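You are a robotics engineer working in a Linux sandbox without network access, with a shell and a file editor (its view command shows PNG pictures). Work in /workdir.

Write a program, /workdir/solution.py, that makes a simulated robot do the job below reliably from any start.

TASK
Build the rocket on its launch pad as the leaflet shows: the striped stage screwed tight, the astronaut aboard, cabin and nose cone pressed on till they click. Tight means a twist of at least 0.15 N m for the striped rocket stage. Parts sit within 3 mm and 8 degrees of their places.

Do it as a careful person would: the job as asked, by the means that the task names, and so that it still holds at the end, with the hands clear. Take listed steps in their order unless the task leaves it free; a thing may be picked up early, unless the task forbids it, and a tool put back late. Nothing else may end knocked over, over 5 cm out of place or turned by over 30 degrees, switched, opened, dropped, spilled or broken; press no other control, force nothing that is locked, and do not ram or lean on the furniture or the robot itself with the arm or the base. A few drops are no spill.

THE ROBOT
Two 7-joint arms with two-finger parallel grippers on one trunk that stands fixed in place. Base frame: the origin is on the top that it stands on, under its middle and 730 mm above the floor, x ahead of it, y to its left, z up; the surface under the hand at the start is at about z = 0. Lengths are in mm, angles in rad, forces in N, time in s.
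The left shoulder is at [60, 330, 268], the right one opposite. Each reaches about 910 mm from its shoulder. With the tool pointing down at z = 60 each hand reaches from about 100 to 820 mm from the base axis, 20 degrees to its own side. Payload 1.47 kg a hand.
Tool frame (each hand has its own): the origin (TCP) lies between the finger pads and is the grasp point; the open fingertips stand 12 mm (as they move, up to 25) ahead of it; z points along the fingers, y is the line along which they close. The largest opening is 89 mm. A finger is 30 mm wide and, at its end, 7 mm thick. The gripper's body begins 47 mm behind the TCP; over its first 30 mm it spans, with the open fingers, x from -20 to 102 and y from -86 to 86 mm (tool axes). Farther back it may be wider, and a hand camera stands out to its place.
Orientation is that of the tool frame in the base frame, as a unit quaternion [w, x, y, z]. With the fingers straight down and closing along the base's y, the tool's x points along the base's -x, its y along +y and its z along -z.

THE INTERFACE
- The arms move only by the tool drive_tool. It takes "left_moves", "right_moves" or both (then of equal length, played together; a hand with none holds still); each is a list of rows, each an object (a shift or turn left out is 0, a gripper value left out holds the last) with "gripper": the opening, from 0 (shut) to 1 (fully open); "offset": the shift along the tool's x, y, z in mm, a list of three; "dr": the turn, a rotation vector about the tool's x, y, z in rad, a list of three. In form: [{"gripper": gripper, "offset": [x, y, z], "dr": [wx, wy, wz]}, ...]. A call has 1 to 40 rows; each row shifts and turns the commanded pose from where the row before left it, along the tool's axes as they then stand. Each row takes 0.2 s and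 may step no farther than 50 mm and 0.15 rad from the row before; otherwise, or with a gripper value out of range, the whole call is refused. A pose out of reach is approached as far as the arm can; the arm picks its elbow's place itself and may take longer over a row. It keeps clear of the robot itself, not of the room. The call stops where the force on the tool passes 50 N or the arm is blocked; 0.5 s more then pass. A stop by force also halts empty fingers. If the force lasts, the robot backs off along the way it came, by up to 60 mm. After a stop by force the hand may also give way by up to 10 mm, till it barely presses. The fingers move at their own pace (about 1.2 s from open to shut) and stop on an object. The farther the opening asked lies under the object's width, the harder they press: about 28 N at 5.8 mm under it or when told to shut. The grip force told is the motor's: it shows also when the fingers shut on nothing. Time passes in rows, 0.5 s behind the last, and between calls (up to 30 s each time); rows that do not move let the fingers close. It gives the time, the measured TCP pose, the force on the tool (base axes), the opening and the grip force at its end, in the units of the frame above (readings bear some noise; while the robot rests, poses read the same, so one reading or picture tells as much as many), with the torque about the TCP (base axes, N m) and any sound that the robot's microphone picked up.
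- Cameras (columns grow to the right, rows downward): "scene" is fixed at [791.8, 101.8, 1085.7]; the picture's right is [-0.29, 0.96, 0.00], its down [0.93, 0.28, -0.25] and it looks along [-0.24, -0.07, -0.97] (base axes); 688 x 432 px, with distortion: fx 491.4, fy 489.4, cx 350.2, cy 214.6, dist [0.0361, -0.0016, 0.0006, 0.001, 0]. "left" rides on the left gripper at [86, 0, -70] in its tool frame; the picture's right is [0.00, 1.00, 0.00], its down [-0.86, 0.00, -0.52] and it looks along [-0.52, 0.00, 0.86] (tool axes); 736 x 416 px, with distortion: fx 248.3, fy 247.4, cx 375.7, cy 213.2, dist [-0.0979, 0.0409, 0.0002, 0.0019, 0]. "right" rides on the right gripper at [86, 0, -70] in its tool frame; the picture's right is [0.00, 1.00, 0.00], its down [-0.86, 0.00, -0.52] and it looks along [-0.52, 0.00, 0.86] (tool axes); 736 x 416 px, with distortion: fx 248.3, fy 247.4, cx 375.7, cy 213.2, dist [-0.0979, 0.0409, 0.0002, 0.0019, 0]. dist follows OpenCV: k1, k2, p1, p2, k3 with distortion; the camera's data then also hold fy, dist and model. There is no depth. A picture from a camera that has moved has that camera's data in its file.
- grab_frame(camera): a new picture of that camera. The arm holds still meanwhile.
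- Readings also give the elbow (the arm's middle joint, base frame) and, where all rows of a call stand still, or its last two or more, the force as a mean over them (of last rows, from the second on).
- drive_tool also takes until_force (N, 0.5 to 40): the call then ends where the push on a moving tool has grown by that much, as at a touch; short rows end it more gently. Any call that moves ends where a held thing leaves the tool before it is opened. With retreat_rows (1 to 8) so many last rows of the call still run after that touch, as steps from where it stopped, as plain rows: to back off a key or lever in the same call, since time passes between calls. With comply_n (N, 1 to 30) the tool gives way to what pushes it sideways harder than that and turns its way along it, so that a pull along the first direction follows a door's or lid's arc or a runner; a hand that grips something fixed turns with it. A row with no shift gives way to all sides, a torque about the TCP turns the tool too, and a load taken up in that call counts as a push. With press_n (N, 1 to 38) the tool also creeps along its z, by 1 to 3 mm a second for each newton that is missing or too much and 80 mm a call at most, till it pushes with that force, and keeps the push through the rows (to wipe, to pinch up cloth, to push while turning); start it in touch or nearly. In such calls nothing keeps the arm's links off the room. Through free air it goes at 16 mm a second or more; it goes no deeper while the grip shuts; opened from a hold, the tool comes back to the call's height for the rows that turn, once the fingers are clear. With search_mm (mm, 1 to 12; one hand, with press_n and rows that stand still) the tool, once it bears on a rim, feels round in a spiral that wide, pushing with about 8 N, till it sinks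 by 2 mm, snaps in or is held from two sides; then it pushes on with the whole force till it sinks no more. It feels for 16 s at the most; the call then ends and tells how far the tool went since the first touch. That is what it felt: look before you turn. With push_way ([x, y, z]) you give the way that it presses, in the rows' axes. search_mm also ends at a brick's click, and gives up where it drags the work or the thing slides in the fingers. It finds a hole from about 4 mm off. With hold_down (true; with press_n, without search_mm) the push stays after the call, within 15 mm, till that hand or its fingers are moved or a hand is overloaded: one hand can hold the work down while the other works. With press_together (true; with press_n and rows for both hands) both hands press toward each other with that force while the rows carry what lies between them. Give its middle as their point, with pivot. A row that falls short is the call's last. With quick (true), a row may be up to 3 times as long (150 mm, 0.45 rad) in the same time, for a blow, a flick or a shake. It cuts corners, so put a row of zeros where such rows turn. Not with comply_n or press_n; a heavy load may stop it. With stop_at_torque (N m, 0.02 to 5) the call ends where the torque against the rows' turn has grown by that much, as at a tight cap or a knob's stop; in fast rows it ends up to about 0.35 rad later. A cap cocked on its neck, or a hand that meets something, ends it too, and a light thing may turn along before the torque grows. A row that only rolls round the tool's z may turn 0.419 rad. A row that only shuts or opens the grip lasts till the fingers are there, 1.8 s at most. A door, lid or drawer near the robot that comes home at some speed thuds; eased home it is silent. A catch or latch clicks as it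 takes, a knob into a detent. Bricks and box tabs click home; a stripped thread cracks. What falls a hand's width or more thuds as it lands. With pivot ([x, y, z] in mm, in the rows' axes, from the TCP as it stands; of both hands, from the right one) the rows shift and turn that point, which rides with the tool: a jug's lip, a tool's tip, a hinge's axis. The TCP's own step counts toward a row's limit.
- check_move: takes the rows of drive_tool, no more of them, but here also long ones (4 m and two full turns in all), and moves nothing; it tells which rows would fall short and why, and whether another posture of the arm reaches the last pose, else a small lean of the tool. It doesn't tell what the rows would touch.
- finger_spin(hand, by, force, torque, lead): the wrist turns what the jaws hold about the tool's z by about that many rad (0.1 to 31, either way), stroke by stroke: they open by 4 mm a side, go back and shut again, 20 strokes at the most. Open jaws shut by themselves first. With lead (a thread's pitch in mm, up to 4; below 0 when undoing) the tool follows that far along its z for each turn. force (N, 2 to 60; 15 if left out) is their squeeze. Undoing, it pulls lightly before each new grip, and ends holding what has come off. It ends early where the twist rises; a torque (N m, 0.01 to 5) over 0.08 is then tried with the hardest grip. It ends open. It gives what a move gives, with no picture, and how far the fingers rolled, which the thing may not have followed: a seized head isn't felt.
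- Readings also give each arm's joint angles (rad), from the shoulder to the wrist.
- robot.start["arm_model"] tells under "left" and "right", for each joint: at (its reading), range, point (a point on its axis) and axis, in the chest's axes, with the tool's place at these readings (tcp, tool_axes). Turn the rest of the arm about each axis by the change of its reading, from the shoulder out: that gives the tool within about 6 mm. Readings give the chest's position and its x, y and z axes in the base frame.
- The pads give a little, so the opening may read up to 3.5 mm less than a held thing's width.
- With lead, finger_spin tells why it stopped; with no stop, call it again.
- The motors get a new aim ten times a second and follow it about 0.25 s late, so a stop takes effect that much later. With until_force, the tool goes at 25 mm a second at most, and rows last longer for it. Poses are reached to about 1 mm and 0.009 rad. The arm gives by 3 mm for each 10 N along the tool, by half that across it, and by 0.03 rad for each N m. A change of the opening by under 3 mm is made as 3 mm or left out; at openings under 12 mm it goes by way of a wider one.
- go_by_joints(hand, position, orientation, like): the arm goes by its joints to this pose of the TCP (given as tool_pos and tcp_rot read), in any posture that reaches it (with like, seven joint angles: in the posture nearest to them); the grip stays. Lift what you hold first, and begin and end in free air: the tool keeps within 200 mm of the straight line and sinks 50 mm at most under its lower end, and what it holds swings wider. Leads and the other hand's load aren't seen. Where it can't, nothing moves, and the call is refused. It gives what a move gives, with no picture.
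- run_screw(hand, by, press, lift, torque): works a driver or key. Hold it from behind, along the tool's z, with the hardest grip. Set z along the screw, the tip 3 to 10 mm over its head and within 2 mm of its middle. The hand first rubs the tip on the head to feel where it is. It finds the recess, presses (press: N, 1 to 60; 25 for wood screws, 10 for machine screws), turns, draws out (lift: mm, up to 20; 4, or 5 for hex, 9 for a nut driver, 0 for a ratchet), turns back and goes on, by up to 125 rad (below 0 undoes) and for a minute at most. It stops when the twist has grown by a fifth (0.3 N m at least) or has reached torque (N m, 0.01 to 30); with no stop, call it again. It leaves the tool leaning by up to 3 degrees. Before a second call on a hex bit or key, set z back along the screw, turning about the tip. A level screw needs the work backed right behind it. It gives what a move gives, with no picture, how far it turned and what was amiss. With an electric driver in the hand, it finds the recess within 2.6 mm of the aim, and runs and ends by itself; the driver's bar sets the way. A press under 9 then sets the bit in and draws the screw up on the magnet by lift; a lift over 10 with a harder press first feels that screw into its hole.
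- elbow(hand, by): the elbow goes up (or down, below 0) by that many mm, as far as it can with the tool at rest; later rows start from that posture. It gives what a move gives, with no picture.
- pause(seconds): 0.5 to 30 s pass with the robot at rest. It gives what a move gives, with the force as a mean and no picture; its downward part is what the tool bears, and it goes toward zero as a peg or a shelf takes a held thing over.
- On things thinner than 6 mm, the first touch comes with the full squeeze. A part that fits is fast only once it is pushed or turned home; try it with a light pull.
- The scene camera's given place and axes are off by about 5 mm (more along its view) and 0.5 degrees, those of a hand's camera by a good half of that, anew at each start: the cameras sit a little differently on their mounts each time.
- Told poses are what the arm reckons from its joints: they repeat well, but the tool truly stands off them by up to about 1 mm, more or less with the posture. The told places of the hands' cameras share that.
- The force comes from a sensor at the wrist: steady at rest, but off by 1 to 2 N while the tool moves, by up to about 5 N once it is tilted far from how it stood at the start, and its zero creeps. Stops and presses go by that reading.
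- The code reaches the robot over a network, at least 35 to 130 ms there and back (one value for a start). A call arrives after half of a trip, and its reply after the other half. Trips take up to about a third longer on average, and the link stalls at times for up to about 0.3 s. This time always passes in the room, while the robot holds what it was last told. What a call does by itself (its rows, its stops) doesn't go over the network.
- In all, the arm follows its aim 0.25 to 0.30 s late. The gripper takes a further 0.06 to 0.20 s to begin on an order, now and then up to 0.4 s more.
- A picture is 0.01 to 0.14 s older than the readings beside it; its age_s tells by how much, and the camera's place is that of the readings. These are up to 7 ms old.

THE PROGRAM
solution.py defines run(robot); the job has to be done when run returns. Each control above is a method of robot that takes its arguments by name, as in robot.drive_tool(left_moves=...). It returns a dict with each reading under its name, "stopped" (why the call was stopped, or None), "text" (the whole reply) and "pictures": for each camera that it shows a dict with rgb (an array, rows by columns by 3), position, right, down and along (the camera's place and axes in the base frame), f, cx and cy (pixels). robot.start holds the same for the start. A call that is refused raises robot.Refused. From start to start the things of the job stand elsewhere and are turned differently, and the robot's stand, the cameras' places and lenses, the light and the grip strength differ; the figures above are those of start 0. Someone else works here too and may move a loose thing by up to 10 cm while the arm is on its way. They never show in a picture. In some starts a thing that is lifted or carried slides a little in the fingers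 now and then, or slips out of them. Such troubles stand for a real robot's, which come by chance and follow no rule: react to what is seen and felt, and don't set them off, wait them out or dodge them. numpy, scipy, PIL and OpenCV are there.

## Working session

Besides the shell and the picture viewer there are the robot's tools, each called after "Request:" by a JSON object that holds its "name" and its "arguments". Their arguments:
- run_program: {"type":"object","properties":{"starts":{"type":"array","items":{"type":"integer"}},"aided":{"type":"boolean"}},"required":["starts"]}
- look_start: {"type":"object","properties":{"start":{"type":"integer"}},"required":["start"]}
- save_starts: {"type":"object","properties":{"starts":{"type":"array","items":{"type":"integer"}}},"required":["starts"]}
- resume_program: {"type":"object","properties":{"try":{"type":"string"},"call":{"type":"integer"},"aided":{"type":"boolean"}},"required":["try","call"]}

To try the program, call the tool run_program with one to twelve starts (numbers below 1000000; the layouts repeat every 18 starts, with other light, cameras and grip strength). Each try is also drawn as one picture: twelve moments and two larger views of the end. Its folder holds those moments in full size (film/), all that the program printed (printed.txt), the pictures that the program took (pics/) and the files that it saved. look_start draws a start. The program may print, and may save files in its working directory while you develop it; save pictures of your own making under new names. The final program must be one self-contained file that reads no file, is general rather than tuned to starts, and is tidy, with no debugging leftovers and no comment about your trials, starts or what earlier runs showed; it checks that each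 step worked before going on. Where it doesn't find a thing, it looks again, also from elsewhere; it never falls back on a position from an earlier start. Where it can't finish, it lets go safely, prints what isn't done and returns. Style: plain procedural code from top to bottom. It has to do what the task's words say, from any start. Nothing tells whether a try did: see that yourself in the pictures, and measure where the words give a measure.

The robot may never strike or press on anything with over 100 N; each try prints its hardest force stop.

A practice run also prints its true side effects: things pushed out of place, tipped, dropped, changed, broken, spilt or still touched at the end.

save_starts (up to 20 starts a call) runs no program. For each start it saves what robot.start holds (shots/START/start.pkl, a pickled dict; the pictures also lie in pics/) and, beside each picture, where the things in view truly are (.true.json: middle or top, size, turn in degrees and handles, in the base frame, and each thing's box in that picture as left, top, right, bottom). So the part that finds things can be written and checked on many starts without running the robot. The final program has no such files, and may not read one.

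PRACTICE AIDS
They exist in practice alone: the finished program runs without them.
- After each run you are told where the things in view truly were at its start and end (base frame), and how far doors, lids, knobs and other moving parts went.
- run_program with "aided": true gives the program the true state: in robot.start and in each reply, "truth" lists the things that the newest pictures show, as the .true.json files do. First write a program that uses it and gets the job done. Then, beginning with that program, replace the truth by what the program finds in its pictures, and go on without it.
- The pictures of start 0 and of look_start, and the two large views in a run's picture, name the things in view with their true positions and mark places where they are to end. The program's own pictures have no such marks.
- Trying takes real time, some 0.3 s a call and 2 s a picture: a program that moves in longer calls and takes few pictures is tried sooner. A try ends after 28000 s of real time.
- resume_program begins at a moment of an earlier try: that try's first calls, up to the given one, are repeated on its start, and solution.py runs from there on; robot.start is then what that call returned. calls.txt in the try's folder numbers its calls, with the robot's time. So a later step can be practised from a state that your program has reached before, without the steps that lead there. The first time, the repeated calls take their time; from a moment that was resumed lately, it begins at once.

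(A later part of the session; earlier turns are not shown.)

```bash
cd /workdir && cat src/f_look.py src/g_find.py
```

```text
# ------------------------------------------------------------------------------------- looking

def pose_of(name):
    return STATE["things"][name]["pose"]


def middle_of(name):
    return carry(pose_of(name), STATE["things"][name]["shape"]["middle"])


def note(name, pose):
    thing = STATE["things"].setdefault(name, dict(kind=kind_of(name), shape=SHAPES[kind_of(name)]))
    thing["pose"] = frame(pose[:3, 3], turn(turn_vector(pose[:3, :3])))


def solids(but=(), near=None, within=400):
    """The things that may hide something, as hidden() takes them."""
    return [(thing["shape"], thing["pose"], 0.5) for name, thing in STATE["things"].items()
            if name not in but and (near is None or np.linalg.norm(middle_of(name) - near) < within + thing["shape"]["radius"])]


def sight_fingers(views):
    """Finds roughly how the hands' cameras sit on their mounts, from where the open fingers show dark."""
    steps = np.arange(-9, 9.1, 0.6)
    shifts = np.array(list(itertools.product(steps, steps, 1.3 * steps[::3])))
    for hand in HANDS:
        own = [view for view in views if view["camera"] == hand]
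        STATE["mount error"][hand] = np.eye(4)
        if own:
            image, tool = np.mean([view["rgb"].mean(2) for view in own], 0), own[0]["tool"]
            points = carry(tool, FINGER_POINTS) - (shifts @ own[0]["told"][:3, :3].T)[:, None]
            outside, inside = (sample(image, project(own[0], points + way * FINGER_OUTWARD @ tool[:3, :3].T)) for way in (0.7, -0.7))
            STATE["mount error"][hand] = shift(*shifts[(outside - inside).sum(1).argmax()])


def calibrate(names, views, reaches):
    """Finds how the cameras sit on their mounts, from the open fingers and from flat-standing things
    in their views, along with the places of those things."""
    cameras = sorted({view["camera"] for view in views})
    slack = np.concatenate([[20, 20, 0.7, 0.002, 0.002, 0.5]] * len(names) + [[4, 4, 4, 0.008, 0.008, 0.008]] * len(cameras) + [[0.3] * 3] * len(views))
    gone = np.zeros(len(slack))
    for reach in reaches:
        rows, values = [np.diag(1 / slack)], [-gone / slack]
        for (k, view), (n, name) in itertools.product(enumerate(views), enumerate(names)):
            eye, origin = camera_pose(view), pose_of(name)[:3, 3]
            mount, own = 6 * (len(names) + cameras.index(view["camera"])), 6 * (len(names) + len(cameras)) + 3 * k
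            points, tangents = seen_outline(view, SHAPES[name], pose_of(name), solids([name], origin, 250))
            block, value = edge_rows(view, points + gone[own:own + 3], tangents, reach, origin)
            along, about = block[:, :3], block[:, 3:] + np.cross(origin - eye[:3, 3], block[:, :3])
            row = np.zeros((len(block), len(slack)))
            row[:, 6 * n:6 * n + 6], row[:, own:own + 3] = block, along
            row[:, mount:mount + 6] = -np.hstack([along @ eye[:3, :3], about @ eye[:3, :3]])
            rows.append(row)
            values.append(value)
        for view in (view for view in views if view["camera"] in HANDS):
            eye, mount = camera_pose(view), 6 * (len(names) + cameras.index(view["camera"]))
            block, value = edge_rows(view, carry(view["tool"], FINGER_POINTS), FINGER_TANGENTS @ view["tool"][:3, :3].T, min(reach, 3), eye[:3, 3])
            row = np.zeros((len(block), len(slack)))
            row[:, mount:mount + 6] = -block @ np.kron(np.eye(2), eye[:3, :3])
            rows.append(row)
            values.append(value)
        step = np.linalg.lstsq(np.vstack(rows), np.concatenate(values), rcond=None)[0]
        gone += step
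        steps = step[:6 * (len(names) + len(cameras))].reshape(-1, 6)
        for name, own in zip(names, steps):
            STATE["things"][name]["pose"] = moved(pose_of(name), own, pose_of(name)[:3, 3])
        for camera, own in zip(cameras, steps[len(names):]):
            STATE["mount error"][camera] = STATE["mount error"][camera] @ frame(own[:3], turn(own[3:]))


def visit(hand, choices, least=15, prices=0):
    """Goes to the easiest of some tool poses. Gives its index, or None if none can be reached."""
    targets, costs = postures(hand, choices, load=load_of(hand), least=least)
    costs += prices + 0.15 * np.abs(targets - joint_angles(hand)).max(1)
    for k in np.argsort(costs)[:5]:
        if np.isfinite(costs[k]) and travel(hand, choices[k], targets[k]):
            return k
    return None


def park(hand):
    """Takes a hand out of the other's way."""
    side = 1 if hand == "left" else -1
    if side * STATE["aim"][hand][1, 3] < 400 or STATE["aim"][hand][2, 3] < 280:
        visit(hand, [pointing_down((x, side * y, z), np.pi + side * 0.3) for x in (340, 400) for y in (430, 480) for z in (320, 380)])


def nearest_hands(point):
    return sorted(HANDS, key=lambda hand: np.linalg.norm(shoulder_of(hand) - point))


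def look_round(hand, point, stations):
    """Views of a point from stations, each given as its turn from the hand's own side, distance and pitch."""
    facing, views = heading(shoulder_of(hand) - point), []
    for turned, distance, pitch in stations:
        if visit(hand, [looking_at(point, distance + more, facing + turned * factor, pitch + lean)
                        for more in (0, 45) for factor in (0.75, 1.25) for lean in (-0.15, 0.15)]) is not None:
            views.append(snap(hand))
    return views


def look_closely(hand, point):
    """Two close views of a point, from the usual sides or else from wherever the hand can see it."""
    views = look_round(hand, point, ((1.1, 175, 0.1), (-1.1, 175, 0.1)))
    stations = np.array(list(itertools.product((180, 230, 290), np.arange(12) * np.pi / 6, (-0.2, 0.1, 0.4, 0.65))))
    choices = np.array([looking_at(point, *station) for station in stations])
    eyes = (choices @ CAMERA_MOUNT)[:, :3, 3]
    for _ in range(2 - len(views)):
        fair = [k for k, eye in enumerate(eyes) if all(angle_between(eye - point, view["told"][:3, 3] - point) > 0.4 for view in views)
                and not hidden(point[None], eye, solids(set(STATE["things"]) - {"leaflet", "stand"}))[0]]
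        if visit(hand, choices[fair], 10, stations[fair, 0] / 25) is not None:
            views.append(snap(hand))
    return views


# ------------------------------------------------------------------------------------- finding

# The ranges of each paint's warmth (red over blue), tint (green over both) and lightness, as
# logarithms of their ratios to the table's, and of the share of print around it.
PAINTS = {
    "red": dict(warmth=(0.4, 9), tint=(-9, -0.12)),
    "orange": dict(warmth=(0.55, 9), tint=(-0.14, 0.2)),
    "wood": dict(warmth=(0.25, 0.7), tint=(0.0, 0.2)),
    "yellow": dict(warmth=(0.015, 0.9), lightness=(-0.1, 9)),
    "blue": dict(warmth=(-9, -0.4)),
    "bluish": dict(warmth=(-9, -0.21)),
    "glass": dict(warmth=(-9, -0.21)),
    "slate": dict(warmth=(-0.28, -0.115), lightness=(-9, 0.1)),
    "grey": dict(warmth=(-0.14, -0.035), lightness=(-0.1, 0.35)),
    "steel": dict(warmth=(-0.2, -0.035)),
    "white": dict(warmth=(-0.2, 0.1), lightness=(0.17, 9)),
    "black": dict(lightness=(-9, -0.6)),
    "paper": dict(warmth=(-0.07, 0.12), print=(0.5, 9)),
}

# For each kind of thing: the leans of its axis in which it can rest, the turn about that axis that
# leaves it as it was (0 for any), and the paint that it is first noticed by.
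LOOKS = {
    "leaflet": ((0,), 2 * np.pi, "paper"),
    "fin board": ((0,), 2 * np.pi, "slate"),
    "hull board": ((0,), np.pi, "slate"),
    "pad": ((0,), np.pi / 2, "grey"),
    "nozzle": ((0, 1.97, np.pi), 0, "black"),
    "tail": ((0, 1.57, np.pi), np.pi / 2, "white"),
    "fin": ((0, 1.57, -1.57), 2 * np.pi, "red"),
    "ring": ((0, 1.57), 0, "blue"),
    "stage": ((0, 1.57, np.pi), 0, "white"),
    "cabin": ((0, 1.57, np.pi), 0, "blue"),
    "astronaut": ((0, 1.57), 0, "orange"),
    "nose": ((0, 1.85), 0, "red"),
}
FURNITURE = ("leaflet", "fin board", "hull board", "pad")

# Steps (shift and turn) that shake a doubtful fit out of a wrong match: they tip a part about its foot, or shift it.
SHAKES = [size * np.r_[15 * level(angle), level(angle + np.pi / 2)] for size in (0.35, 0.2) for angle in np.arange(6) * np.pi / 3 + size * 3]
SHAKES += [np.r_[corner, 0, 0, 0] for corner in itertools.product((2.5, -2.5), repeat=3)]


def cover(view, mask, points):
    """Blacks out in a mask what the hull of some points covers."""
    points = points[carry(inverse(camera_pose(view)), points)[:, 2] > 12]
    if len(points) > 2:
        cv2.fillConvexPoly(mask, cv2.convexHull(np.clip(project(view, points), -3000, 3000).astype(np.int32)), 0)


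def mask_robot(view):
    """Notes which pixels show no arm at all, and which at least not the arm of the other hand."""
    directions = unit([d for d in itertools.product((-1, 0, 1), repeat=3) if any(d)])
    mask = np.ones(view["rgb"].shape[:2], np.float32)
    if view["camera"] in HANDS:
        mask[-40:, 130:-110] = 0
    for hand in sorted(HANDS, key=lambda hand: hand == view["camera"]):
        view["unobstructed"] = mask.copy() if hand == view["camera"] else mask
        (centres,), radii = arm_balls(hand, joint_angles(hand)[None], finger_gap(hand))
        for centre, radius in zip(centres, radii):
            if np.linalg.norm(centre - view["told"][:3, 3]) > radius + 25:
                cover(view, mask, centre + (radius + 2) * directions)
    view["free"] = mask


def gauge_table(views):
    """Notes the table's colour as each camera shows it."""
    grid = np.array(list(itertools.product(range(200, 660, 12), range(-600, 600, 12), [0.0])))
    for camera in {view["camera"] for view in views}:
        colours = []
        for view in (view for view in views if view["camera"] == camera):
            pixels = project(view, grid)
            colours.append(np.log(sample(view["rgb"], pixels)[:, 0] + 4)[in_picture(view, pixels) & (sample(view["free"], pixels)[:, 0] == 1)])
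        colours = np.vstack(colours)
        warmth = colours[:, 0] - colours[:, 2]
        usual = max(warmth[::20], key=lambda value: (np.abs(warmth - value) < 0.02).sum())
        STATE["table"][camera] = np.median(colours[np.abs(warmth - usual) < 0.03], 0)


def in_range(values, low, high, blur):
    return (np.tanh((values - low) / (blur + 0.15 * abs(low))) - np.tanh((values - high) / (blur + 0.15 * abs(high)))) / 2


def paint_map(view, paint):
    """How well each pixel fits a paint, from 0 to 1."""
    if "colours" not in view:
        logs = (np.log(view["rgb"] + 4) - STATE["table"][view["camera"]]).astype(np.float32)
        warmth, bright = logs[..., 0] - logs[..., 2], logs.max(2)
        slate = in_range(warmth, *PAINTS["slate"]["warmth"], 0.012)
        ground = (slate + in_range(warmth, -0.035, 0.035, 0.012)) * view["free"] * (bright > -0.9) + 1e-4
        total, weight = (cv2.blur(cv2.blur(image.astype(np.float32), (91, 91)), (91, 91)) for image in (ground * (bright + 0.25 * slate), ground))
        ink = (cv2.morphologyEx(bright, cv2.MORPH_BLACKHAT, np.ones((5, 5))) > 0.08) & (bright > -0.7)
        view["colours"] = dict(warmth=warmth, tint=logs[..., 1] - logs[..., ::2].mean(2),
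                               print=cv2.blur(cv2.morphologyEx(ink.astype(np.float32), cv2.MORPH_CLOSE, np.ones((37, 37))), (7, 7)),
                               lightness=bright - total / weight + np.clip(view["rgb"].min(2) - 215, 0, 30) / 200)
    if paint not in view:
        view[paint] = np.prod([in_range(view["colours"][key], *limits, 0.04 if key == "lightness" else 0.012)
                               for key, limits in PAINTS[paint].items()], 0).astype(np.float32)
    return view[paint]


def unexplained(view, names):
    """A mask of the pixels that neither the robot nor a known thing takes, save for the named ones and the flat ones."""
    mask = view["free"].copy()
    for name, thing in STATE["things"].items():
        if name not in names and name not in FURNITURE[1:]:
            for piece in thing["shape"]["pieces"]:
                cover(view, mask, carry(thing["pose"], piece["corners"]))
    mask[[0, -1]] = mask[:, [0, -1]] = 0
    return mask


def view_weight(view, points):
    return (view["focal"][0] / np.maximum(np.linalg.norm(points - view["told"][:3, 3], axis=-1), 200)) ** 2


def sureness(paint, upward):
    """How surely a paint shows as such on a side that faces so far up: white is shaded, glass gleams."""
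    return np.clip(upward, 0.3, 1) if paint == "white" else 0.15 if paint == "glass" else 1


def paint_scores(shape, poses, views, maps):
    """How much of the right paint the shape would cover in each pose, less the wrong paint."""
    some = slice(240)
    points = shape["spots"][some] @ poses[:, :3, :3].transpose(0, 2, 1) + poses[:, None, :3, 3]
    normals = shape["normals"][some] @ poses[:, :3, :3].transpose(0, 2, 1)
    total = np.zeros(len(poses))
    for view, images in zip(views, maps):
        pixels = project(view, points)
        areas = np.maximum((normals * unit(view["told"][:3, 3] - points)).sum(2), 0) * view_weight(view, poses[:1, :3, 3])
        for paint, image in images.items():
            own = shape["paints"][some] == paint
            if own.any():
                total += (np.maximum(sample(image, pixels[:, own]), -sureness(paint, normals[:, own, 2])) * areas[:, own]).sum(1)
    return total


def likely_places(kind, views, maps, middle, within):
    """The places where a patch of the shape's main paint and size is seen."""
    shape, paint = SHAPES[kind], LOOKS[kind][2]
    pitch = shape["radius"] / 8
    steps = np.arange(-within - 3 * shape["radius"], within + 3 * shape["radius"], pitch)
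    grid = np.stack(np.meshgrid(middle[0] + steps, middle[1] + steps, 6 + 0.8 * shape["spots"][shape["paints"] == paint, 2].mean()), -1)[:, :, 0]
    heat, weight = 0, 0.1
    for view, images in zip(views, maps):
        values, share = sample(images[paint], project(view, grid)), view_weight(view, grid)
        heat, weight = heat + share * np.maximum(values, 0), weight + share * np.abs(values)
    heat = cv2.GaussianBlur(heat / weight, (0, 0), 2.5)
    heat -= np.max([cv2.morphologyEx(heat, cv2.MORPH_OPEN, line.astype(np.uint8)) for line in (np.ones((1, 29)), np.ones((29, 1)), np.eye(21), np.eye(21)[::-1])], 0)
    peaks = (heat == cv2.dilate(heat, np.ones((9, 9)))) & (heat > 0.03) & (np.linalg.norm((grid - middle)[..., :2], axis=2) < within)
    return grid[peaks][np.argsort(-heat[peaks])[:6]]


def nudged(shape, poses, steps, highest):
    """The poses moved by steps (shift and turn), with the shape's lowest point between the table and a height."""
    result = poses.copy()
    result[:, :3, :3] = Rotation.from_rotvec(steps[:, 3:]).as_matrix() @ poses[:, :3, :3]
    result[:, :3, 3] += steps[:, :3] + (poses - result)[:, :3, :3] @ shape["middle"]
    lowest = (result[:, 2, :3] @ shape["corners"].T).min(1) + result[:, 2, 3]
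    result[:, 2, 3] += np.clip(lowest, 0, highest) - lowest
    return result


def rough_poses(kind, place, views, maps):
    """Nudges every resting pose of a thing at a place toward more of the right paint. Gives scores
    and poses, the best first."""
    shape, (leans, period, _), loose = SHAPES[kind], LOOKS[kind], kind not in FURNITURE
    poses = np.array([shift(*place) @ spin(angle) @ spin(lean, X) @ shift(*-shape["middle"]) for lean in leans
                      for angle in np.arange(0, 2 * np.pi if abs(np.sin(lean)) > 0.1 else max(period, 0.1), np.pi / 6)])
    by_rack = "fin board" in STATE["things"] and depth(SHAPES["fin board"], carry(inverse(pose_of("fin board")), place * [1, 1, 0] + [[0, 0, 33]]))[0] > -15
    highest = loose * (34 if by_rack else 12)
    poses = nudged(shape, poses, np.zeros((len(poses), 6)), highest / 2)
    ways = np.diag([0.2 * shape["radius"], 0.2 * shape["radius"], 4, 0.13, 0.13, 0.2])[[0, 1, 5, 2, 3, 4][:6 if loose else 3]]
    for scale, count in ((1, 36), (1, 12), (0.7, 8), (0.5, 6), (0.35, 6), (0.25, 5), (0.15, 5), (0.08, 5)):
        steps = np.vstack([np.zeros(6), scale * ways, -scale * ways])
        scores = paint_scores(shape, nudged(shape, np.repeat(poses, len(steps), 0), np.tile(steps, (len(poses), 1)), highest), views, maps)
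        here, ahead, back = np.split(scores.reshape(len(poses), -1), [1, 1 + len(ways)], 1)
        shares = np.clip((ahead - back) / np.maximum(4 * here - 2 * (ahead + back), 1e-3), -1, 1)
        poses, scores = nudged(shape, poses, scale * shares @ ways, highest), scores.reshape(len(poses), -1).max(1)
        axes, kept = poses[:, :3, 2] + poses[:, :3, 0] * (period > 2), []
        for k in np.argsort(-scores):
            if all(angle_between(axes[k], axes[other]) > 0.25 for other in kept):
                kept.append(k)
        poses, scores = poses[kept[:count]], scores[kept[:count]]
    return list(zip(scores, poses))


def edge_support(shape, pose, views, others, riders=()):
    """For each visible point of a shape's outline, how well an edge in the views bears it out."""
    matches = [match_edges(view, *seen_outline(view, shape, pose, others, riders), 2) for view in views]
    return np.concatenate([clearness * np.exp(-(distance / 1.2) ** 2) for _, distance, clearness in matches])


def paint_support(shape, pose, views, others):
    """The share of a shape's visible paint that the views bear out."""
    paints, areas = [], []
    for view in views:
        eye, points = camera_pose(view)[:3, 3], carry(pose, shape["spots"])
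        facing, pixels = (shape["normals"] @ pose[:3, :3].T * unit(eye - points)).sum(1), project(view, points)
        seen = (facing > 0.2) & in_picture(view, pixels)
        seen[seen] = ~hidden(points[seen], eye, view["blockers"] + [(shape, pose, 0.6), *others])
        for paint in set(shape["paints"][seen]):
            own = seen & (shape["paints"] == paint)
            paints += list(sample(paint_map(view, paint), pixels[own])[:, 0])
            areas += list(facing[own] * sureness(paint, shape["normals"][own] @ pose[2, :3]) * view_weight(view, points[own]))
    return np.dot(paints, areas) / (np.sum(areas) + 1)


def judge(shape, pose, views, others=()):
    """The evidence for a shape in a pose: all that its edges gather, and the share of its edges and
    paint that the pictures bear out."""
    edges, painted = edge_support(shape, pose, views, others), paint_support(shape, pose, views, others)
    return (edges - 0.2).sum() * painted, edges.sum() / (len(edges) + 10) * painted


def sharpen(kind, pose, views, others):
    """Fits a kind of thing to the edges, from a rough pose. Gives the evidence, the share borne out and the pose."""
    shape = SHAPES[kind]
    slack = (20, 20, 0.3, 0.002, 0.002, 0.3) if kind in FURNITURE else (10, 10, 10, 0.3, 0.3, 0.5)
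    close = max(view_weight(view, pose[:3, 3]) for view in views) > 1
    pose = fit(shape, pose, views, (12, 8, 5, 3, 2)[0 if kind in FURNITURE else 2 - close:], slack, others=others)
    if LOOKS[kind][1] == np.pi / 2:
        pose = max((pose @ spin(angle) for angle in np.arange(9) * np.pi / 18), key=lambda pose: judge(shape, pose, views, others)[0])
        pose = fit(shape, pose, views, (3, 2), slack, others=others)
    return (*judge(shape, pose, views, others), pose)


def sightings(name, views, masks, middle, within, others):
    """The best pose of a thing at each place where it may be, with the share of it that is borne out."""
    kind = kind_of(name)
    shape = SHAPES[kind]
    maps = [{paint: (2 * paint_map(view, paint) - 1) * mask for paint in set(shape["paints"])} for view, mask in zip(views, masks)]
    rough = sorted((rough_poses(kind, place, views, maps) for place in likely_places(kind, views, maps, middle, within)), key=lambda poses: -poses[0][0])
    groups = [[pose for score, pose in poses if score > max(0.6 * poses[0][0], 0.15 * rough[0][0][0], 0)] for poses in rough[:4]]
    if name in STATE["things"] and np.linalg.norm(middle_of(name) - middle) < within:
        groups.append([pose_of(name), fit(shape, pose_of(name), views, (12, 8, 5), (10, 10, 0.1, 0.002, 0.002, 0.02), others=others)])
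    result = []
    for poses in filter(None, groups):
        place = carry(poses[0], shape["middle"])
        nearby = [solid for solid in others if np.linalg.norm(carry(solid[1], solid[0]["middle"]) - place) < solid[0]["radius"] + shape["radius"] + 100]
        best = sorted(views, key=lambda view: -view_weight(view, place) * sample(view["free"], project(view, carry(poses[0], shape["spots"]))).mean()
                      * in_picture(view, project(view, place)))[:3 + 2 * (kind in FURNITURE)]
        entry = max((sharpen(kind, pose, best, nearby) for pose in poses), key=lambda entry: entry[0])
        for step in SHAKES[:len(SHAKES) * (kind not in FURNITURE)]:
            if 0.06 < entry[1] < 0.45:
                entry = max(entry, sharpen(kind, moved(entry[2], step, carry(entry[2], shape["middle"])), best, nearby), key=lambda entry: entry[0])
        if np.pi in LOOKS[kind][0]:
            flipped = entry[2] @ shift(*2 * shape["middle"]) @ spin(np.pi, X)
            entry = max(entry, sharpen(kind, flipped, best, nearby), key=lambda entry: entry[0])
        result.append(entry)
    return result


def search(names, views, middle, within):
    """Looks for things within a distance of a place. Gives for those found how much is borne out, and the pose."""
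    masks, others = [unexplained(view, names) for view in views], solids(names)
    places, found = [], {}
    for row, name in enumerate(names):
        shape = SHAPES[kind_of(name)]
        for _, share, pose in sorted(sightings(name, views, masks, middle, within, others), key=lambda entry: -entry[0]):
            place = carry(pose, shape["middle"])
            column = next((k for k, other in enumerate(places) if np.linalg.norm(other - place) < 0.7 * shape["radius"]), len(places))
            places += [place] * (column == len(places))
            doubted = any(name == other and np.linalg.norm(place - spot) < 20 for other, spot in STATE["not there"])
            found.setdefault((row, column), (share * (0.5 if doubted and within > 150 else 1), pose))
    gains = [[np.log1p(found.get((row, column), (0,))[0] / 0.05) for column in range(len(places))] for row in range(len(names))]
    return {names[row]: found[row, column] for row, column in zip(*linear_sum_assignment(gains, maximize=True)) if (row, column) in found}
```

```bash
cd /workdir && cat src/h_locate.py
```

```text
# ------------------------------------------------------------------------------------ locating

TABLE_MIDDLE = np.array([420.0, 0.0, 0.0])
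LOOK_ALIKES = (("nozzle",), ("stage", "tail"), ("cabin", "ring"), ("nose",), ("astronaut",))

# Rounds of places that each hand looks at, on its own side of the table: x, y and the camera's heading.
LOOKOUTS = (((540, 20, 2.6), (330, 230, -1.57), (520, 340, 3.14)),
            ((680, 160, 3.14), (470, 520, -2.4), (200, 150, -0.6), (470, 200, 1.9)))
WIDE = ((0.9, 330, 0.2), (-1.3, 330, 0.2))
ALL_ROUND = ((-1.7, 260, 0.1), (-0.9, 200, 0.35), (0, 215, -0.15), (0.9, 260, 0.4), (1.7, 215, 0.0))


def overview(lookouts):
    """Views of the whole table."""
    views = []
    for hand, side in zip(HANDS, (1, -1)):
        park(other_hand(hand))
        for x, y, yaw in lookouts:
            if visit(hand, [looking_at((x, side * y, 0), distance, side * yaw, 0.33) for distance in (450, 480)]) is not None:
                views.append(snap(hand))
    park("right")
    return views + [snap("scene")]


def find(names, views, middle, within, least=0.1):
    """Notes the places of the named things that the views show clearly enough. Gives their names."""
    found = {name: pose for name, (share, pose) in search(names, views, middle, within).items() if share > least}
    for name, pose in found.items():
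        note(name, pose)
    return list(found)


def survey():
    """Finds the leaflet, the boards, the pad and the parts, and how the cameras sit on their mounts."""
    note("stand", np.eye(4))
    for hand in HANDS:
        drive(hand, shift(z=max(0, 350 - STATE["aim"][hand][2, 3])) @ STATE["aim"][hand])
    views = []
    for lookouts in LOOKOUTS:
        views += overview(lookouts)
        sight_fingers(views)
        gauge_table(views)
        if len([name for names in (FURNITURE[:1], FURNITURE[1:3], FURNITURE[3:]) for name in find(names, views, TABLE_MIDDLE, 680)]) == len(FURNITURE):
            break
    if "pad" not in STATE["things"]:
        raise Trouble("the launch pad is not to be seen")
    boards = [name for name in FURNITURE[1:3] if name in STATE["things"]]
    for board in boards:
        hand = nearest_hands(middle_of(board))[0]
        views += look_round(hand, middle_of(board), [(0, 380, 0.25)])
        park(hand)
    calibrate(boards + ["pad"], views, (8, 5, 3, 2, 1.5))
    if "leaflet" in STATE["things"]:
        align_leaflet(views)
    if "fin board" in boards:
        for k, name in enumerate(FINS):
            note(name, pose_of("fin board") @ shift(-84.6, 50 * k - 65, 13))
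    for names in LOOK_ALIKES:
        find(names, views, TABLE_MIDDLE, 680)
    study_pad()


def align_leaflet(views):
    """Slides and turns the leaflet onto its edges: the arms pass close by it."""
    for changes in ([shift(0, y) @ spin(angle) for y in range(-30, 31, 2) for angle in np.arange(-0.12, 0.125, 0.01)],
                    [shift(x) for x in range(-80, 81, 2)]):
        note("leaflet", scan(SHAPES["leaflet"], pose_of("leaflet"), views, np.array(changes)))
    refit("leaflet", views, (3, 2), (5, 5, 0.3, 0.002, 0.002, 0.05))


def study_pad():
    """Measures the pad, and with it the cameras, from close by and all round."""
    for _ in range(3):
        middle, views = middle_of("pad"), []
        for hand in HANDS:
            park(other_hand(hand))
            views += look_round(hand, middle - 12 * Z, ALL_ROUND)
        if views and find(["pad"], views, middle, 140) and min(judge(SHAPES["pad"], pose_of("pad"), [view])[1] for view in views) > 0.05:
            calibrate(["pad"], views, (5, 3, 2, 2, 1.5, 1.5))
            return
        find(["pad"], overview(LOOKOUTS[0]), TABLE_MIDDLE, 680)
    raise Trouble("the launch pad could not be measured")


def refit(name, views, reaches, slack):
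    """Moves a thing onto its edges in the views, without spinning a round one. Gives the share of it that they bear out."""
    thing, others = STATE["things"][name], solids([name], middle_of(name), 150)
    before, pose = thing["pose"], fit(thing["shape"], thing["pose"], views, reaches, slack, others=others)
    if not LOOKS[thing["kind"]][1]:
        pose[:3, :3] = swing(before[:3, 2], pose[:3, 2]) @ before[:3, :3]
    note(name, pose)
    return judge(thing["shape"], thing["pose"], views, others)[1]


def measure(name, views):
    """Fits a loose part closely; one that stands or, as a fin, lies nearly level does so quite. Gives the share borne out."""
    share = refit(name, views, (3, 2, 1.5), (20, 20, 20, 0.5, 0.5, 0.5))
    pose = pose_of(name)
    axis, limit = (pose[:3, 1] * np.sign(pose[2, 1] + 1e-9), 0.15) if name in FINS else (pose[:3, 2], 0.05)
    if angle_between(axis, Z) < limit:
        note(name, moved(pose, np.r_[0, 0, 0, turn_vector(swing(axis, Z))], middle_of(name)))
        share = refit(name, views, (2, 1.5), (5, 5, 5, 0.001, 0.001, 0.3))
    return share


def look_about(name, place):
    """Looks for a part round the place where it was, and first for its neighbours, which it may have knocked."""
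    hand = nearest_hands(place)[0]
    park(other_hand(hand))
    views = look_round(hand, place, WIDE) + [snap("scene")]
    for other in itertools.chain(*LOOK_ALIKES):
        if other != name and other in STATE["things"] and other not in STATE["rocket"] and np.linalg.norm(middle_of(other) - place) < 240:
            find([other], views, middle_of(other), 100, 0.35)
    find([name], views, place, 260)


def locate(name, attempt):
    """Finds a loose part, looking ever wider till close views bear it out. Gives the hand that looked and its views."""
    kin = [other for group in (*LOOK_ALIKES, (name,) * (name in FINS)) if name in group for other in group if other not in STATE["rocket"]]
    for hand in HANDS:
        set_gap(hand, FULL_GAP)
    last = middle_of(name) * [1, 1, 0] if name in STATE["things"] else None
    if last is not None and STATE["things"][name].pop("fallen", False):
        del STATE["things"][name]
    for lookouts in (None, WIDE, *LOOKOUTS):
        if lookouts is WIDE and last is not None:
            look_about(name, last)
        elif lookouts in LOOKOUTS:
            find(kin, overview(lookouts), TABLE_MIDDLE, 680)
        for _ in range(2):
            if name not in STATE["things"]:
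                break
            middle = middle_of(name)
            for hand in nearest_hands(middle)[::-1 if attempt % 3 == 2 else 1]:
                park(other_hand(hand))
                views = look_closely(hand, middle)
                if len(views) == 2:
                    break
            found = search(kin, views, middle, 130) if views else {}
            for other, (share, pose) in found.items():
                if share > (0.2 if other == name else 0.45):
                    note(other, pose)
            if found.get(name, (0,))[0] <= 0.2:
                STATE["not there"].append((name, middle))
                del STATE["things"][name]
            elif np.linalg.norm(middle_of(name) - middle) < 30:
                measure(name, views)
                return hand, views
    raise Trouble(f"the {name} is not to be found")


def move_rocket(pose):
    change = pose @ inverse(pose_of("pad"))
    for name in ["pad", *STATE["rocket"]]:
        note(name, change @ pose_of(name))


def track_rocket(views, within=15, but=None):
    """Follows the pad with all that is on it, but for one part, within a distance of where it was.
    Tells whether the views bear it out."""
    shape, names = SHAPES["pad"], ["pad", *(name for name in STATE["rocket"] if name != but)]
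    rest = dict(others=solids(names, middle_of("pad"), 150),
                riders=[(STATE["things"][name]["shape"], inverse(pose_of("pad")) @ pose_of(name)) for name in names[1:]])
    steps = np.arange(-within, within + 0.1, 1.5 if within < 50 else 3)
    shifts = np.array([shift(x, y) for x, y in itertools.product(steps, steps)])
    spins = np.array([spin(angle) for angle in np.arange(-1, 1, 0.02) * (np.pi if within > 50 else 0.3)])
    pose, results = pose_of("pad"), []
    for changes, credit in ((None, 0.02), (shifts, 0.012), (spins, 0)):
        if changes is not None:
            pose = scan(shape, pose if changes is spins else pose_of("pad"), views, changes, **rest)
        pose = fit(shape, pose, views, (3, 2, 1.5), (3, 3, 0.3, 0.001, 0.001, 0.01), **rest)
        edges = edge_support(shape, pose, views, **rest)
        results.append((edges.sum() / (len(edges) + 10) + credit, pose))
    share, pose = max(results, key=lambda result: result[0])
    print('   track', np.array([r[0] for r in results]), (pose - pose_of("pad"))[:3, 3], 'yaw', round(np.degrees(heading((inverse(pose_of("pad")) @ pose)[:3, 0])), 1))  # DEV
    if share > 0.28:
        move_rocket(pose)
    return share > 0.28


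def find_rocket():
    """Looks for a pad that is no longer where it was, with a free hand."""
    hand = next(hand for hand in nearest_hands(middle_of("pad")) if not STATE["held"][hand])
    park(other_hand(hand))
    for stations in (WIDE, ALL_ROUND):
        if track_rocket(look_round(hand, middle_of("pad"), stations), 150):
            track_rocket(look_round(hand, middle_of("pad"), ((1.1, 280, 0.1), (-1.1, 280, 0.1))))
            park(hand)
            return
    raise Trouble("the launch pad is not to be seen")
```

```bash
cd /workdir && cat src/i_grasp.py
```

```text
# ------------------------------------------------------------------------------------ handling

# For each kind of part: its width between the pads; the point that it is put on by and how far the
# fingertips go past that point; and the height on its axis that it is turned over by.
GRIPS = {
    "nozzle": (41.5, (0, 0, 4), 2, 6),
    "tail": (48, (0, 0, 30), 11, 22),
    "fin": (4, (29, 0, 39), 11, None),
    "ring": (52, (0, 0, 5), 3, 5),
    "stage": (48, (0, 0, 36), 12, 30),
    "cabin": (48, (0, 0, 24), 11, 20),
    "astronaut": (16, (0, 0, 37), 6, 19),
    "nose": (55, (0, 0, 13), 8, 12),
}
APPROACH = 45
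LYING = {"nose": 2.0, "nozzle": 1.97}  # how far the axis of a lying cone is from upright
FIN_SPAN = 45  # from the back of a fin's rib to its outer edge
HAND_OVER = 13  # how much higher a fin is taken from the other hand
FIN_STANCE = spin(-0.58, Y)  # a loose fin stands on its tip and the foot of its rib


def grasp_pose(kind, azimuth):
    """The tool's pose, in the part's frame, that a kind of part is put on with."""
    width, point, bite, _ = GRIPS[kind]
    return pointing_down(point, azimuth) @ shift(z=bite - finger_reach(width))


def turns_of(kind):
    """The turns about its axis that leave a kind of part as it was."""
    return {"fin": np.zeros(1), "tail": np.arange(4) * np.pi / 2}.get(kind, np.arange(16) * np.pi / 8)


def open_grasps(hand, name, grasps, costs, width):
    """Yields those of some grasps that the hand can make, the easiest first: each one's index and
    cost, the fingers' opening and the posture that the approach starts from."""
    thing = STATE["things"][name]
    tools, body = thing["pose"] @ np.array(grasps), np.array([ball for ball in hand_balls(width) if ball[3] > 10])
    fair = np.array([k for k, tool in enumerate(tools) if tool[2, 2] < -0.35 and abs(tool[2, 1]) < 0.4
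                     and (depth(thing["shape"], carry(grasps[k], body[:, :3])) + body[:, 3]).max() < 0], int)
    for gap in (width + 16, width + 8)[:2 * bool(len(fair))]:
        joints, effort = postures(hand, tools[fair] @ shift(z=finger_reach(width) - finger_reach(gap)), gap, spare=[name], least=0.3)
        effort += np.array(costs)[fair] + 6 * np.abs(tools[fair, 2, 1]) + 3 * (1 + tools[fair, 2, 2]) + 3 * (gap < width + 16)
        for k in np.argsort(effort)[:min(12, np.isfinite(effort).sum())]:
            way = straight_way(hand, joints[k], tools[fair[k]] @ shift(z=-APPROACH))
            if way is not None and clearance(hand, way, gap, spare=[name]) > 0.3:
                yield fair[k], effort[k], gap, way[-1]


def best_grasp(hand, name, grasps, costs, width, sequel):
    """The easiest of some grasps that the hand can get to, counting what sequel says it costs to
    go on from there. Gives the cost, the grasp, the part's width in it, the opening and the posture."""
    best = (np.inf,)
    for k, cost, gap, posture in open_grasps(hand, name, grasps, costs, width):
        if cost + 0.3 < best[0]:
            cost += sequel(k)
            if cost < best[0] and plan_travel(hand, pose_of(name) @ grasps[k] @ shift(z=-APPROACH), posture):
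                best = cost, grasps[k], width, gap, posture
    return best


def plan_mounting(hand, name, seats):
    """The best grasp for putting a part on one of its seats."""
    kind = kind_of(name)
    azimuths = np.array([0, np.pi]) if kind == "fin" else heading(pose_of(name)[2, :3]) + np.arange(24) * np.pi / 12
    grasps = [grasp_pose(kind, azimuth) for azimuth in azimuths]
    return best_grasp(hand, name, grasps, 2.5 * (azimuths > 0) * (kind == "fin"), GRIPS[kind][0],
                      lambda k: postures(hand, [seat @ grasps[k] for seat in seats], GRIPS[kind][0], spare=[name], least=0.3)[1].min())


def free_spots(name):
    """The three places on the boards that are farthest from other parts, for each board."""
    spots = []
    for board, places in (("hull board", itertools.product((-60, 0, 60), (-80, 0, 80))), ("fin board", ((55, -80), (55, 80)))):
        if board in STATE["things"]:
            points = carry(pose_of(board), np.array([(x, y, 12.0) for x, y in places]))
            room = np.min([-depth(thing["shape"], carry(inverse(thing["pose"]), points + 10 * Z))
                           for other, thing in STATE["things"].items() if other not in (name, board)], 0)
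            spots += [points[k] for k in np.argsort(-room)[:3] if room[k] > 50]
    return spots


def side_grasp(kind, azimuth, lean):
    """The tool's pose, in the part's frame, that takes a round part across its axis."""
    width, _, _, height = GRIPS[kind]
    return pointing_down(height * Z, azimuth, lean) @ shift(z=min(width / 3, 11) - finger_reach(width))


def plan_setting_down(hand, name, grasp):
    """Ways to set down a part that is held by a grasp, the best first: each one's cost and tool pose.
    It may lean as far as it rights itself from; else it is laid where a next grasp can stand it up."""
    shape, kind = SHAPES[kind_of(name)], kind_of(name)
    standing = FIN_STANCE @ grasp if name in FINS else grasp
    lean, side = angle_between(standing[:3, 2], -Z), np.sign(standing[2, 0] + 1e-9)
    steady = 0.1 if name in FINS else 0.65 * np.arctan2(shape["corners"][:, 0].max(), shape["middle"][2])
    spots = sorted(free_spots(name), key=lambda spot: np.linalg.norm(spot - shoulder_of(hand)))[:3]
    ways = [(np.inf, None)]
    for left, price in ((0, 0), (steady / 2, 1), (steady, 5), (LYING.get(kind, np.pi / 2), 14)):
        if price < ways[0][0] and abs(lean - left) < 1.2 and left < 2 * lean + 0.01 and spots:
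            tools = np.array([pointing_down(spot, yaw, side * (lean - left)) for spot in spots for yaw in np.arange(8) * np.pi / 4])
            tools[:, 2, 3] -= (carry(inverse(grasp), shape["corners"]) @ tools[0, 2, :3]).min()
            parts = tools @ inverse(grasp)
            costs = price + postures(hand, tools, GRIPS[kind][0] + 14, spare=[name], least=0.3)[1]
            costs += np.linalg.norm((parts[:, :3, 3] + 200 * parts[:, :3, 2] - TABLE_MIDDLE)[:, :2], axis=1) / 200
            if left > 1 and name not in FINS:
                again = [side_grasp(kind, heading(parts[0, 2, :3]) + azimuth, tilt) for azimuth, tilt in ((0, 1.1), (np.pi, -1.1))]
                costs += np.min([postures(hand, parts @ other, GRIPS[kind][0] + 16, spare=[name], least=0.3)[1] for other in again], 0).clip(0, 10)
            ways = sorted(ways + list(zip(costs, tools)), key=lambda way: way[0])
    return ways


def plan_turning(hand, name):
    """The best grasp for setting a round part down elsewhere, upright if it can be."""
    up = pose_of(name)[2, :3]
    choices = [(heading(up) + azimuth, lean, lift) for azimuth in (np.arange(12) * np.pi / 6 if abs(up[2]) > 0.8 else (0, np.pi))
               for lean in np.arange(-2.6, 2.61, 0.2 + 0.2 * (abs(up[2]) > 0.8)) for lift in (0, 4, 8)]
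    grasps = [shift(*lift * up) @ side_grasp(name, azimuth, lean) for azimuth, lean, lift in choices]
    return best_grasp(hand, name, grasps, [0.3 * lift + 4 * abs(lean) for _, lean, lift in choices], GRIPS[name][0],
                      lambda k: plan_setting_down(hand, name, grasps[k])[0][0])


def plan_edge_grasp(hand, name):
    """The best grasp for taking a fin that lies flat by its rib and its outer edge."""
    up, lifts = np.sign(pose_of(name)[2, 1]) * Y, np.arange(5.0)
    across = frame((FIN_SPAN / 2, 0, 25), np.array([-Z, np.cross(up, Z), -up]).T)
    grasps = [across @ shift(z=2.5 - lift - finger_reach(FIN_SPAN)) for lift in lifts]
    return best_grasp(hand, name, grasps, 2 * lifts, FIN_SPAN, lambda k: 0)


def fit_in_hand(name, view):
    """How a held part sits in the fingers: as it did, unless the view bears out a slide clearly better."""
    thing, tool = STATE["things"][name], view["tool"]
    shape, others = thing["shape"], solids([name], tool[:3, 3], 150)
    ahead, roll = (0.12, 0.004) if name in FINS else (1, 0.1)
    poses = [fit(shape, tool @ thing["in hand"], [view], (3, 2, 1.5), (ahead, 0.2, 0.15, 0.004, 0.003, roll), tool[:3, :3], others)]
    for slide, swivel in itertools.product((0, 3, 6, 10, -3), (0, 0.12, -0.12)):
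        pose = tool @ shift(z=slide) @ spin(swivel, Y) @ thing["in hand"]
        poses.append(fit(shape, pose, [view], (5, 3, 2, 1.5), (ahead, 0.3, 4, 0.01, 0.1, roll), tool[:3, :3], others))
    evidence = [(edge_support(shape, pose, [view], others) - 0.2).sum() for pose in poses]
    print('   in hand evidence', np.round(evidence))  # DEV
    evidence[0] += 0.15 * abs(evidence[0]) + 5
    best = poses[np.argmax(evidence)]
    pixels = np.abs(project(view, carry(best, shape["corners"])) - project(view, carry(poses[0], shape["corners"]))).max()
    print('   pixels', pixels)  # DEV
    return inverse(tool) @ (poses[0] if name in FINS and pixels < 4.5 else best)


def look_in_hand(hand):
    """Measures how the part sits in the fingers. Gives the view."""
    view, name = snap(hand), STATE["held"][hand]
    thing = STATE["things"][name]
    was = thing["in hand"]  # DEV
    thing["in hand"] = fit_in_hand(name, view)
    show('in hand', thing["in hand"] @ inverse(was))  # DEV
    note(name, view["tool"] @ thing["in hand"])
    return view


def pick_up(hand, name, views, grasp, width, gap, posture):
    """Takes a part by a planned grasp, after a last look, and lifts it. For the edges of a flat fin
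    the fingertips go down to what it lies on. If the other hand holds the part, that lets go."""
    thing = STATE["things"][name]
    set_gap(hand, gap)
    if not travel(hand, thing["pose"] @ grasp @ shift(z=-APPROACH), posture):
        raise Trouble(f"the {hand} hand did not get to the {name}")
    view, before = snap(hand), thing["pose"]
    measure(name, views + [view])
    share = judge(thing["shape"], thing["pose"], [view], solids([name], middle_of(name), 150))[1]
    show(f'last look, share {share:.2f}', thing["pose"], before)  # DEV
    if share < 0.15:
        raise Trouble(f"the {name} is no longer where it was")
    tare(hand)
    drive(hand, thing["pose"] @ grasp @ shift(z=-30), 20)
    drive(hand, thing["pose"] @ grasp, 4, until_force=6)
    if np.linalg.norm((told_pose(hand) - thing["pose"] @ grasp)[:3, 3]) > 3:
        raise Trouble(f"the fingers met something beside the {name}")
    if width == FIN_SPAN:
        drive(hand, STATE["aim"][hand] @ shift(z=7), 1.3, until_force=3)
        print('   floor', told_pose(hand)[2, 3] - finger_reach(gap), felt(hand))  # DEV
        bear_down(hand, 0, 1)
        grasp = inverse(thing["pose"]) @ told_pose(hand)
    gap = set_gap(hand, 0)
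    print('   gripped', name, gap, STATE["now"][hand + "_gripper_force"])  # DEV
    if not max(width - 3.6, 1.5) < gap < width + 3:
        raise Trouble(f"the fingers missed the {name}")
    if STATE["held"][other_hand(hand)]:
        back_off(other_hand(hand))
    STATE["held"][hand], thing["in hand"], thing["width"] = name, inverse(grasp), gap
    drive(hand, shift(z=35) @ STATE["aim"][hand], 12)
    look_in_hand(hand)


def back_off(hand):
    """Opens the fingers and draws them back."""
    STATE["held"][hand] = None
    set_gap(hand, max(finger_gap(hand) + 14, 20))
    drive(hand, STATE["aim"][hand] @ shift(z=-APPROACH), 15)


def set_down(hand):
    """Sets the held part down on a free place of a board."""
    name = STATE["held"][hand]
    thing = STATE["things"][name]
    for _ in range(3):
        grasp = inverse(thing["in hand"])
        goals = [tool for cost, tool in plan_setting_down(hand, name, grasp)[:8] if np.isfinite(cost)]
        goal = next((tool for tool in goals if visit(hand, [shift(z=25) @ tool], 2) is not None), None)
        if goal is None:
            raise Trouble(f"no free place for the {name}")
        look_in_hand(hand)
        if angle_between(thing["in hand"][:3, 2], grasp[2, :3]) < 0.06:
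            break
    print('   set down lean', np.degrees(angle_between(thing["pose"][:3, 2], Z)).round(), 'tool', np.degrees(angle_between(goal[:3, 2], -Z)).round(), middle_of(name))  # DEV
    tare(hand)
    drive(hand, shift(z=-8) @ goal, 2.5, until_force=3)
    bear_down(hand, 0, 1)
    back_off(hand)
    axis = thing["pose"][:3, 2]
    if axis[2] > 0.7 and name not in FINS:
        thing["pose"] = frame(thing["pose"][:3, 3] * [1, 1, 0] + 12 * Z, swing(axis, Z) @ thing["pose"][:3, :3])


def choose_hand(hand, planner, easy):
    """Plans a grasp with a hand and, unless that is easy, with the other one too. Gives the better hand, its cost and its plan."""
    costs = []
    for hand in (hand, other_hand(hand), hand):
        park(other_hand(hand))
        cost, *plan = planner(hand)
        print('   planned', hand, cost)  # DEV
        if cost < easy or costs and cost <= costs[-1]:
            break
        costs.append(cost)
    return hand, cost, plan


def drag_clear(name):
    """Slides a part that can't be taken toward more room, with shut fingertips on top of it."""
    thing = STATE["things"][name]
    spots, steps = carry(thing["pose"], thing["shape"]["spots"]), np.array([level(angle) for angle in np.arange(12) * np.pi / 6])
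    paths = spots + 2 * Z + np.array([15, 30, 45, 60])[:, None, None, None] * steps[:, None]
    room = np.min([-depth(other["shape"], carry(inverse(other["pose"]), paths + 14 * Z * (key in FURNITURE[1:]) * (spots[:, 2:].min() > 8)))
                   for key, other in STATE["things"].items() if key != name], 0).min(2)
    worth = np.minimum(room, 30).sum(0) - np.linalg.norm(middle_of(name) + 60 * steps - TABLE_MIDDLE, axis=1) / 10
    close = spots[np.linalg.norm((spots - spots.mean(0))[:, :2], axis=1) < 14]
    top = np.r_[spots.mean(0)[:2], close[:, 2].max() if len(close) else spots[:, 2].max()]
    tools = np.array([pointing_down(top, yaw, pitch) @ shift(z=-finger_reach(0)) for pitch in (0, 0.4, -0.4) for yaw in np.arange(12) * np.pi / 6])
    for step, hand in itertools.product(steps[np.argsort(-worth)[:4]], nearest_hands(top)):
        park(other_hand(hand))
        set_gap(hand, 0)
        costs = sum(postures(hand, shift(*distance * step + 6 * Z) @ tools, spare=[name], least=0.3)[1] for distance in (0, 30, 60))
        k = visit(hand, shift(z=APPROACH) @ tools, 2, costs + 5 * (1 + tools[:, 2, 2]))
        if k is not None:
            tare(hand)
            if drive(hand, shift(z=-12) @ tools[k], 4, until_force=3)["stopped"]:
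                bear_down(hand, 5, 2)
                drive(hand, shift(*60 * step) @ STATE["aim"][hand], 5, until_force=15)
            drive(hand, shift(z=APPROACH) @ STATE["aim"][hand], 12)
            note(name, shift(*50 * step) @ thing["pose"])
            return
    raise Trouble(f"no way to get at the {name}")


def rearrange(hand, name, views):
    """Moves a part that is badly placed for taking to a free place, upright if it can."""
    hand, cost, plan = choose_hand(hand, lambda hand: plan_turning(hand, name), 20)
    if np.isfinite(cost):
        pick_up(hand, name, views, *plan)
        set_down(hand)
    else:
        drag_clear(name)


def hand_over(giver, name):
    """Holds a fin upright for the other hand, which takes it by its faces. Gives that hand."""
    taker, side, grasp = other_hand(giver), (1 if giver == "left" else -1), inverse(STATE["things"][name]["in hand"])
    grasps = [shift(z=HAND_OVER) @ grasp_pose("fin", azimuth) for azimuth in (0, np.pi)]
    poses = np.array([shift(x, side * y, 190) @ spin(-side * angle - heading(grasp[:3, 2])) for x in (440, 520) for y in (-120, 0, 120) for angle in (0.8, 1.2, 1.6)])
    if visit(giver, poses @ grasp, prices=np.min([postures(taker, poses @ other)[1] for other in grasps], 0)) is None:
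        raise Trouble(f"the {giver} hand can't hold out the {name}")
    views = look_closely(taker, middle_of(name))
    if not views or not find([name], views, middle_of(name), 30):
        raise Trouble(f"the {name} is not seen in the {giver} hand")
    cost, *plan = best_grasp(taker, name, grasps, (0, 2.5), GRIPS["fin"][0], lambda k: 0)
    if np.isinf(cost):
        raise Trouble(f"the {taker} hand can't take over the {name}")
    pick_up(taker, name, views, *plan)
    park(giver)
    return taker
```

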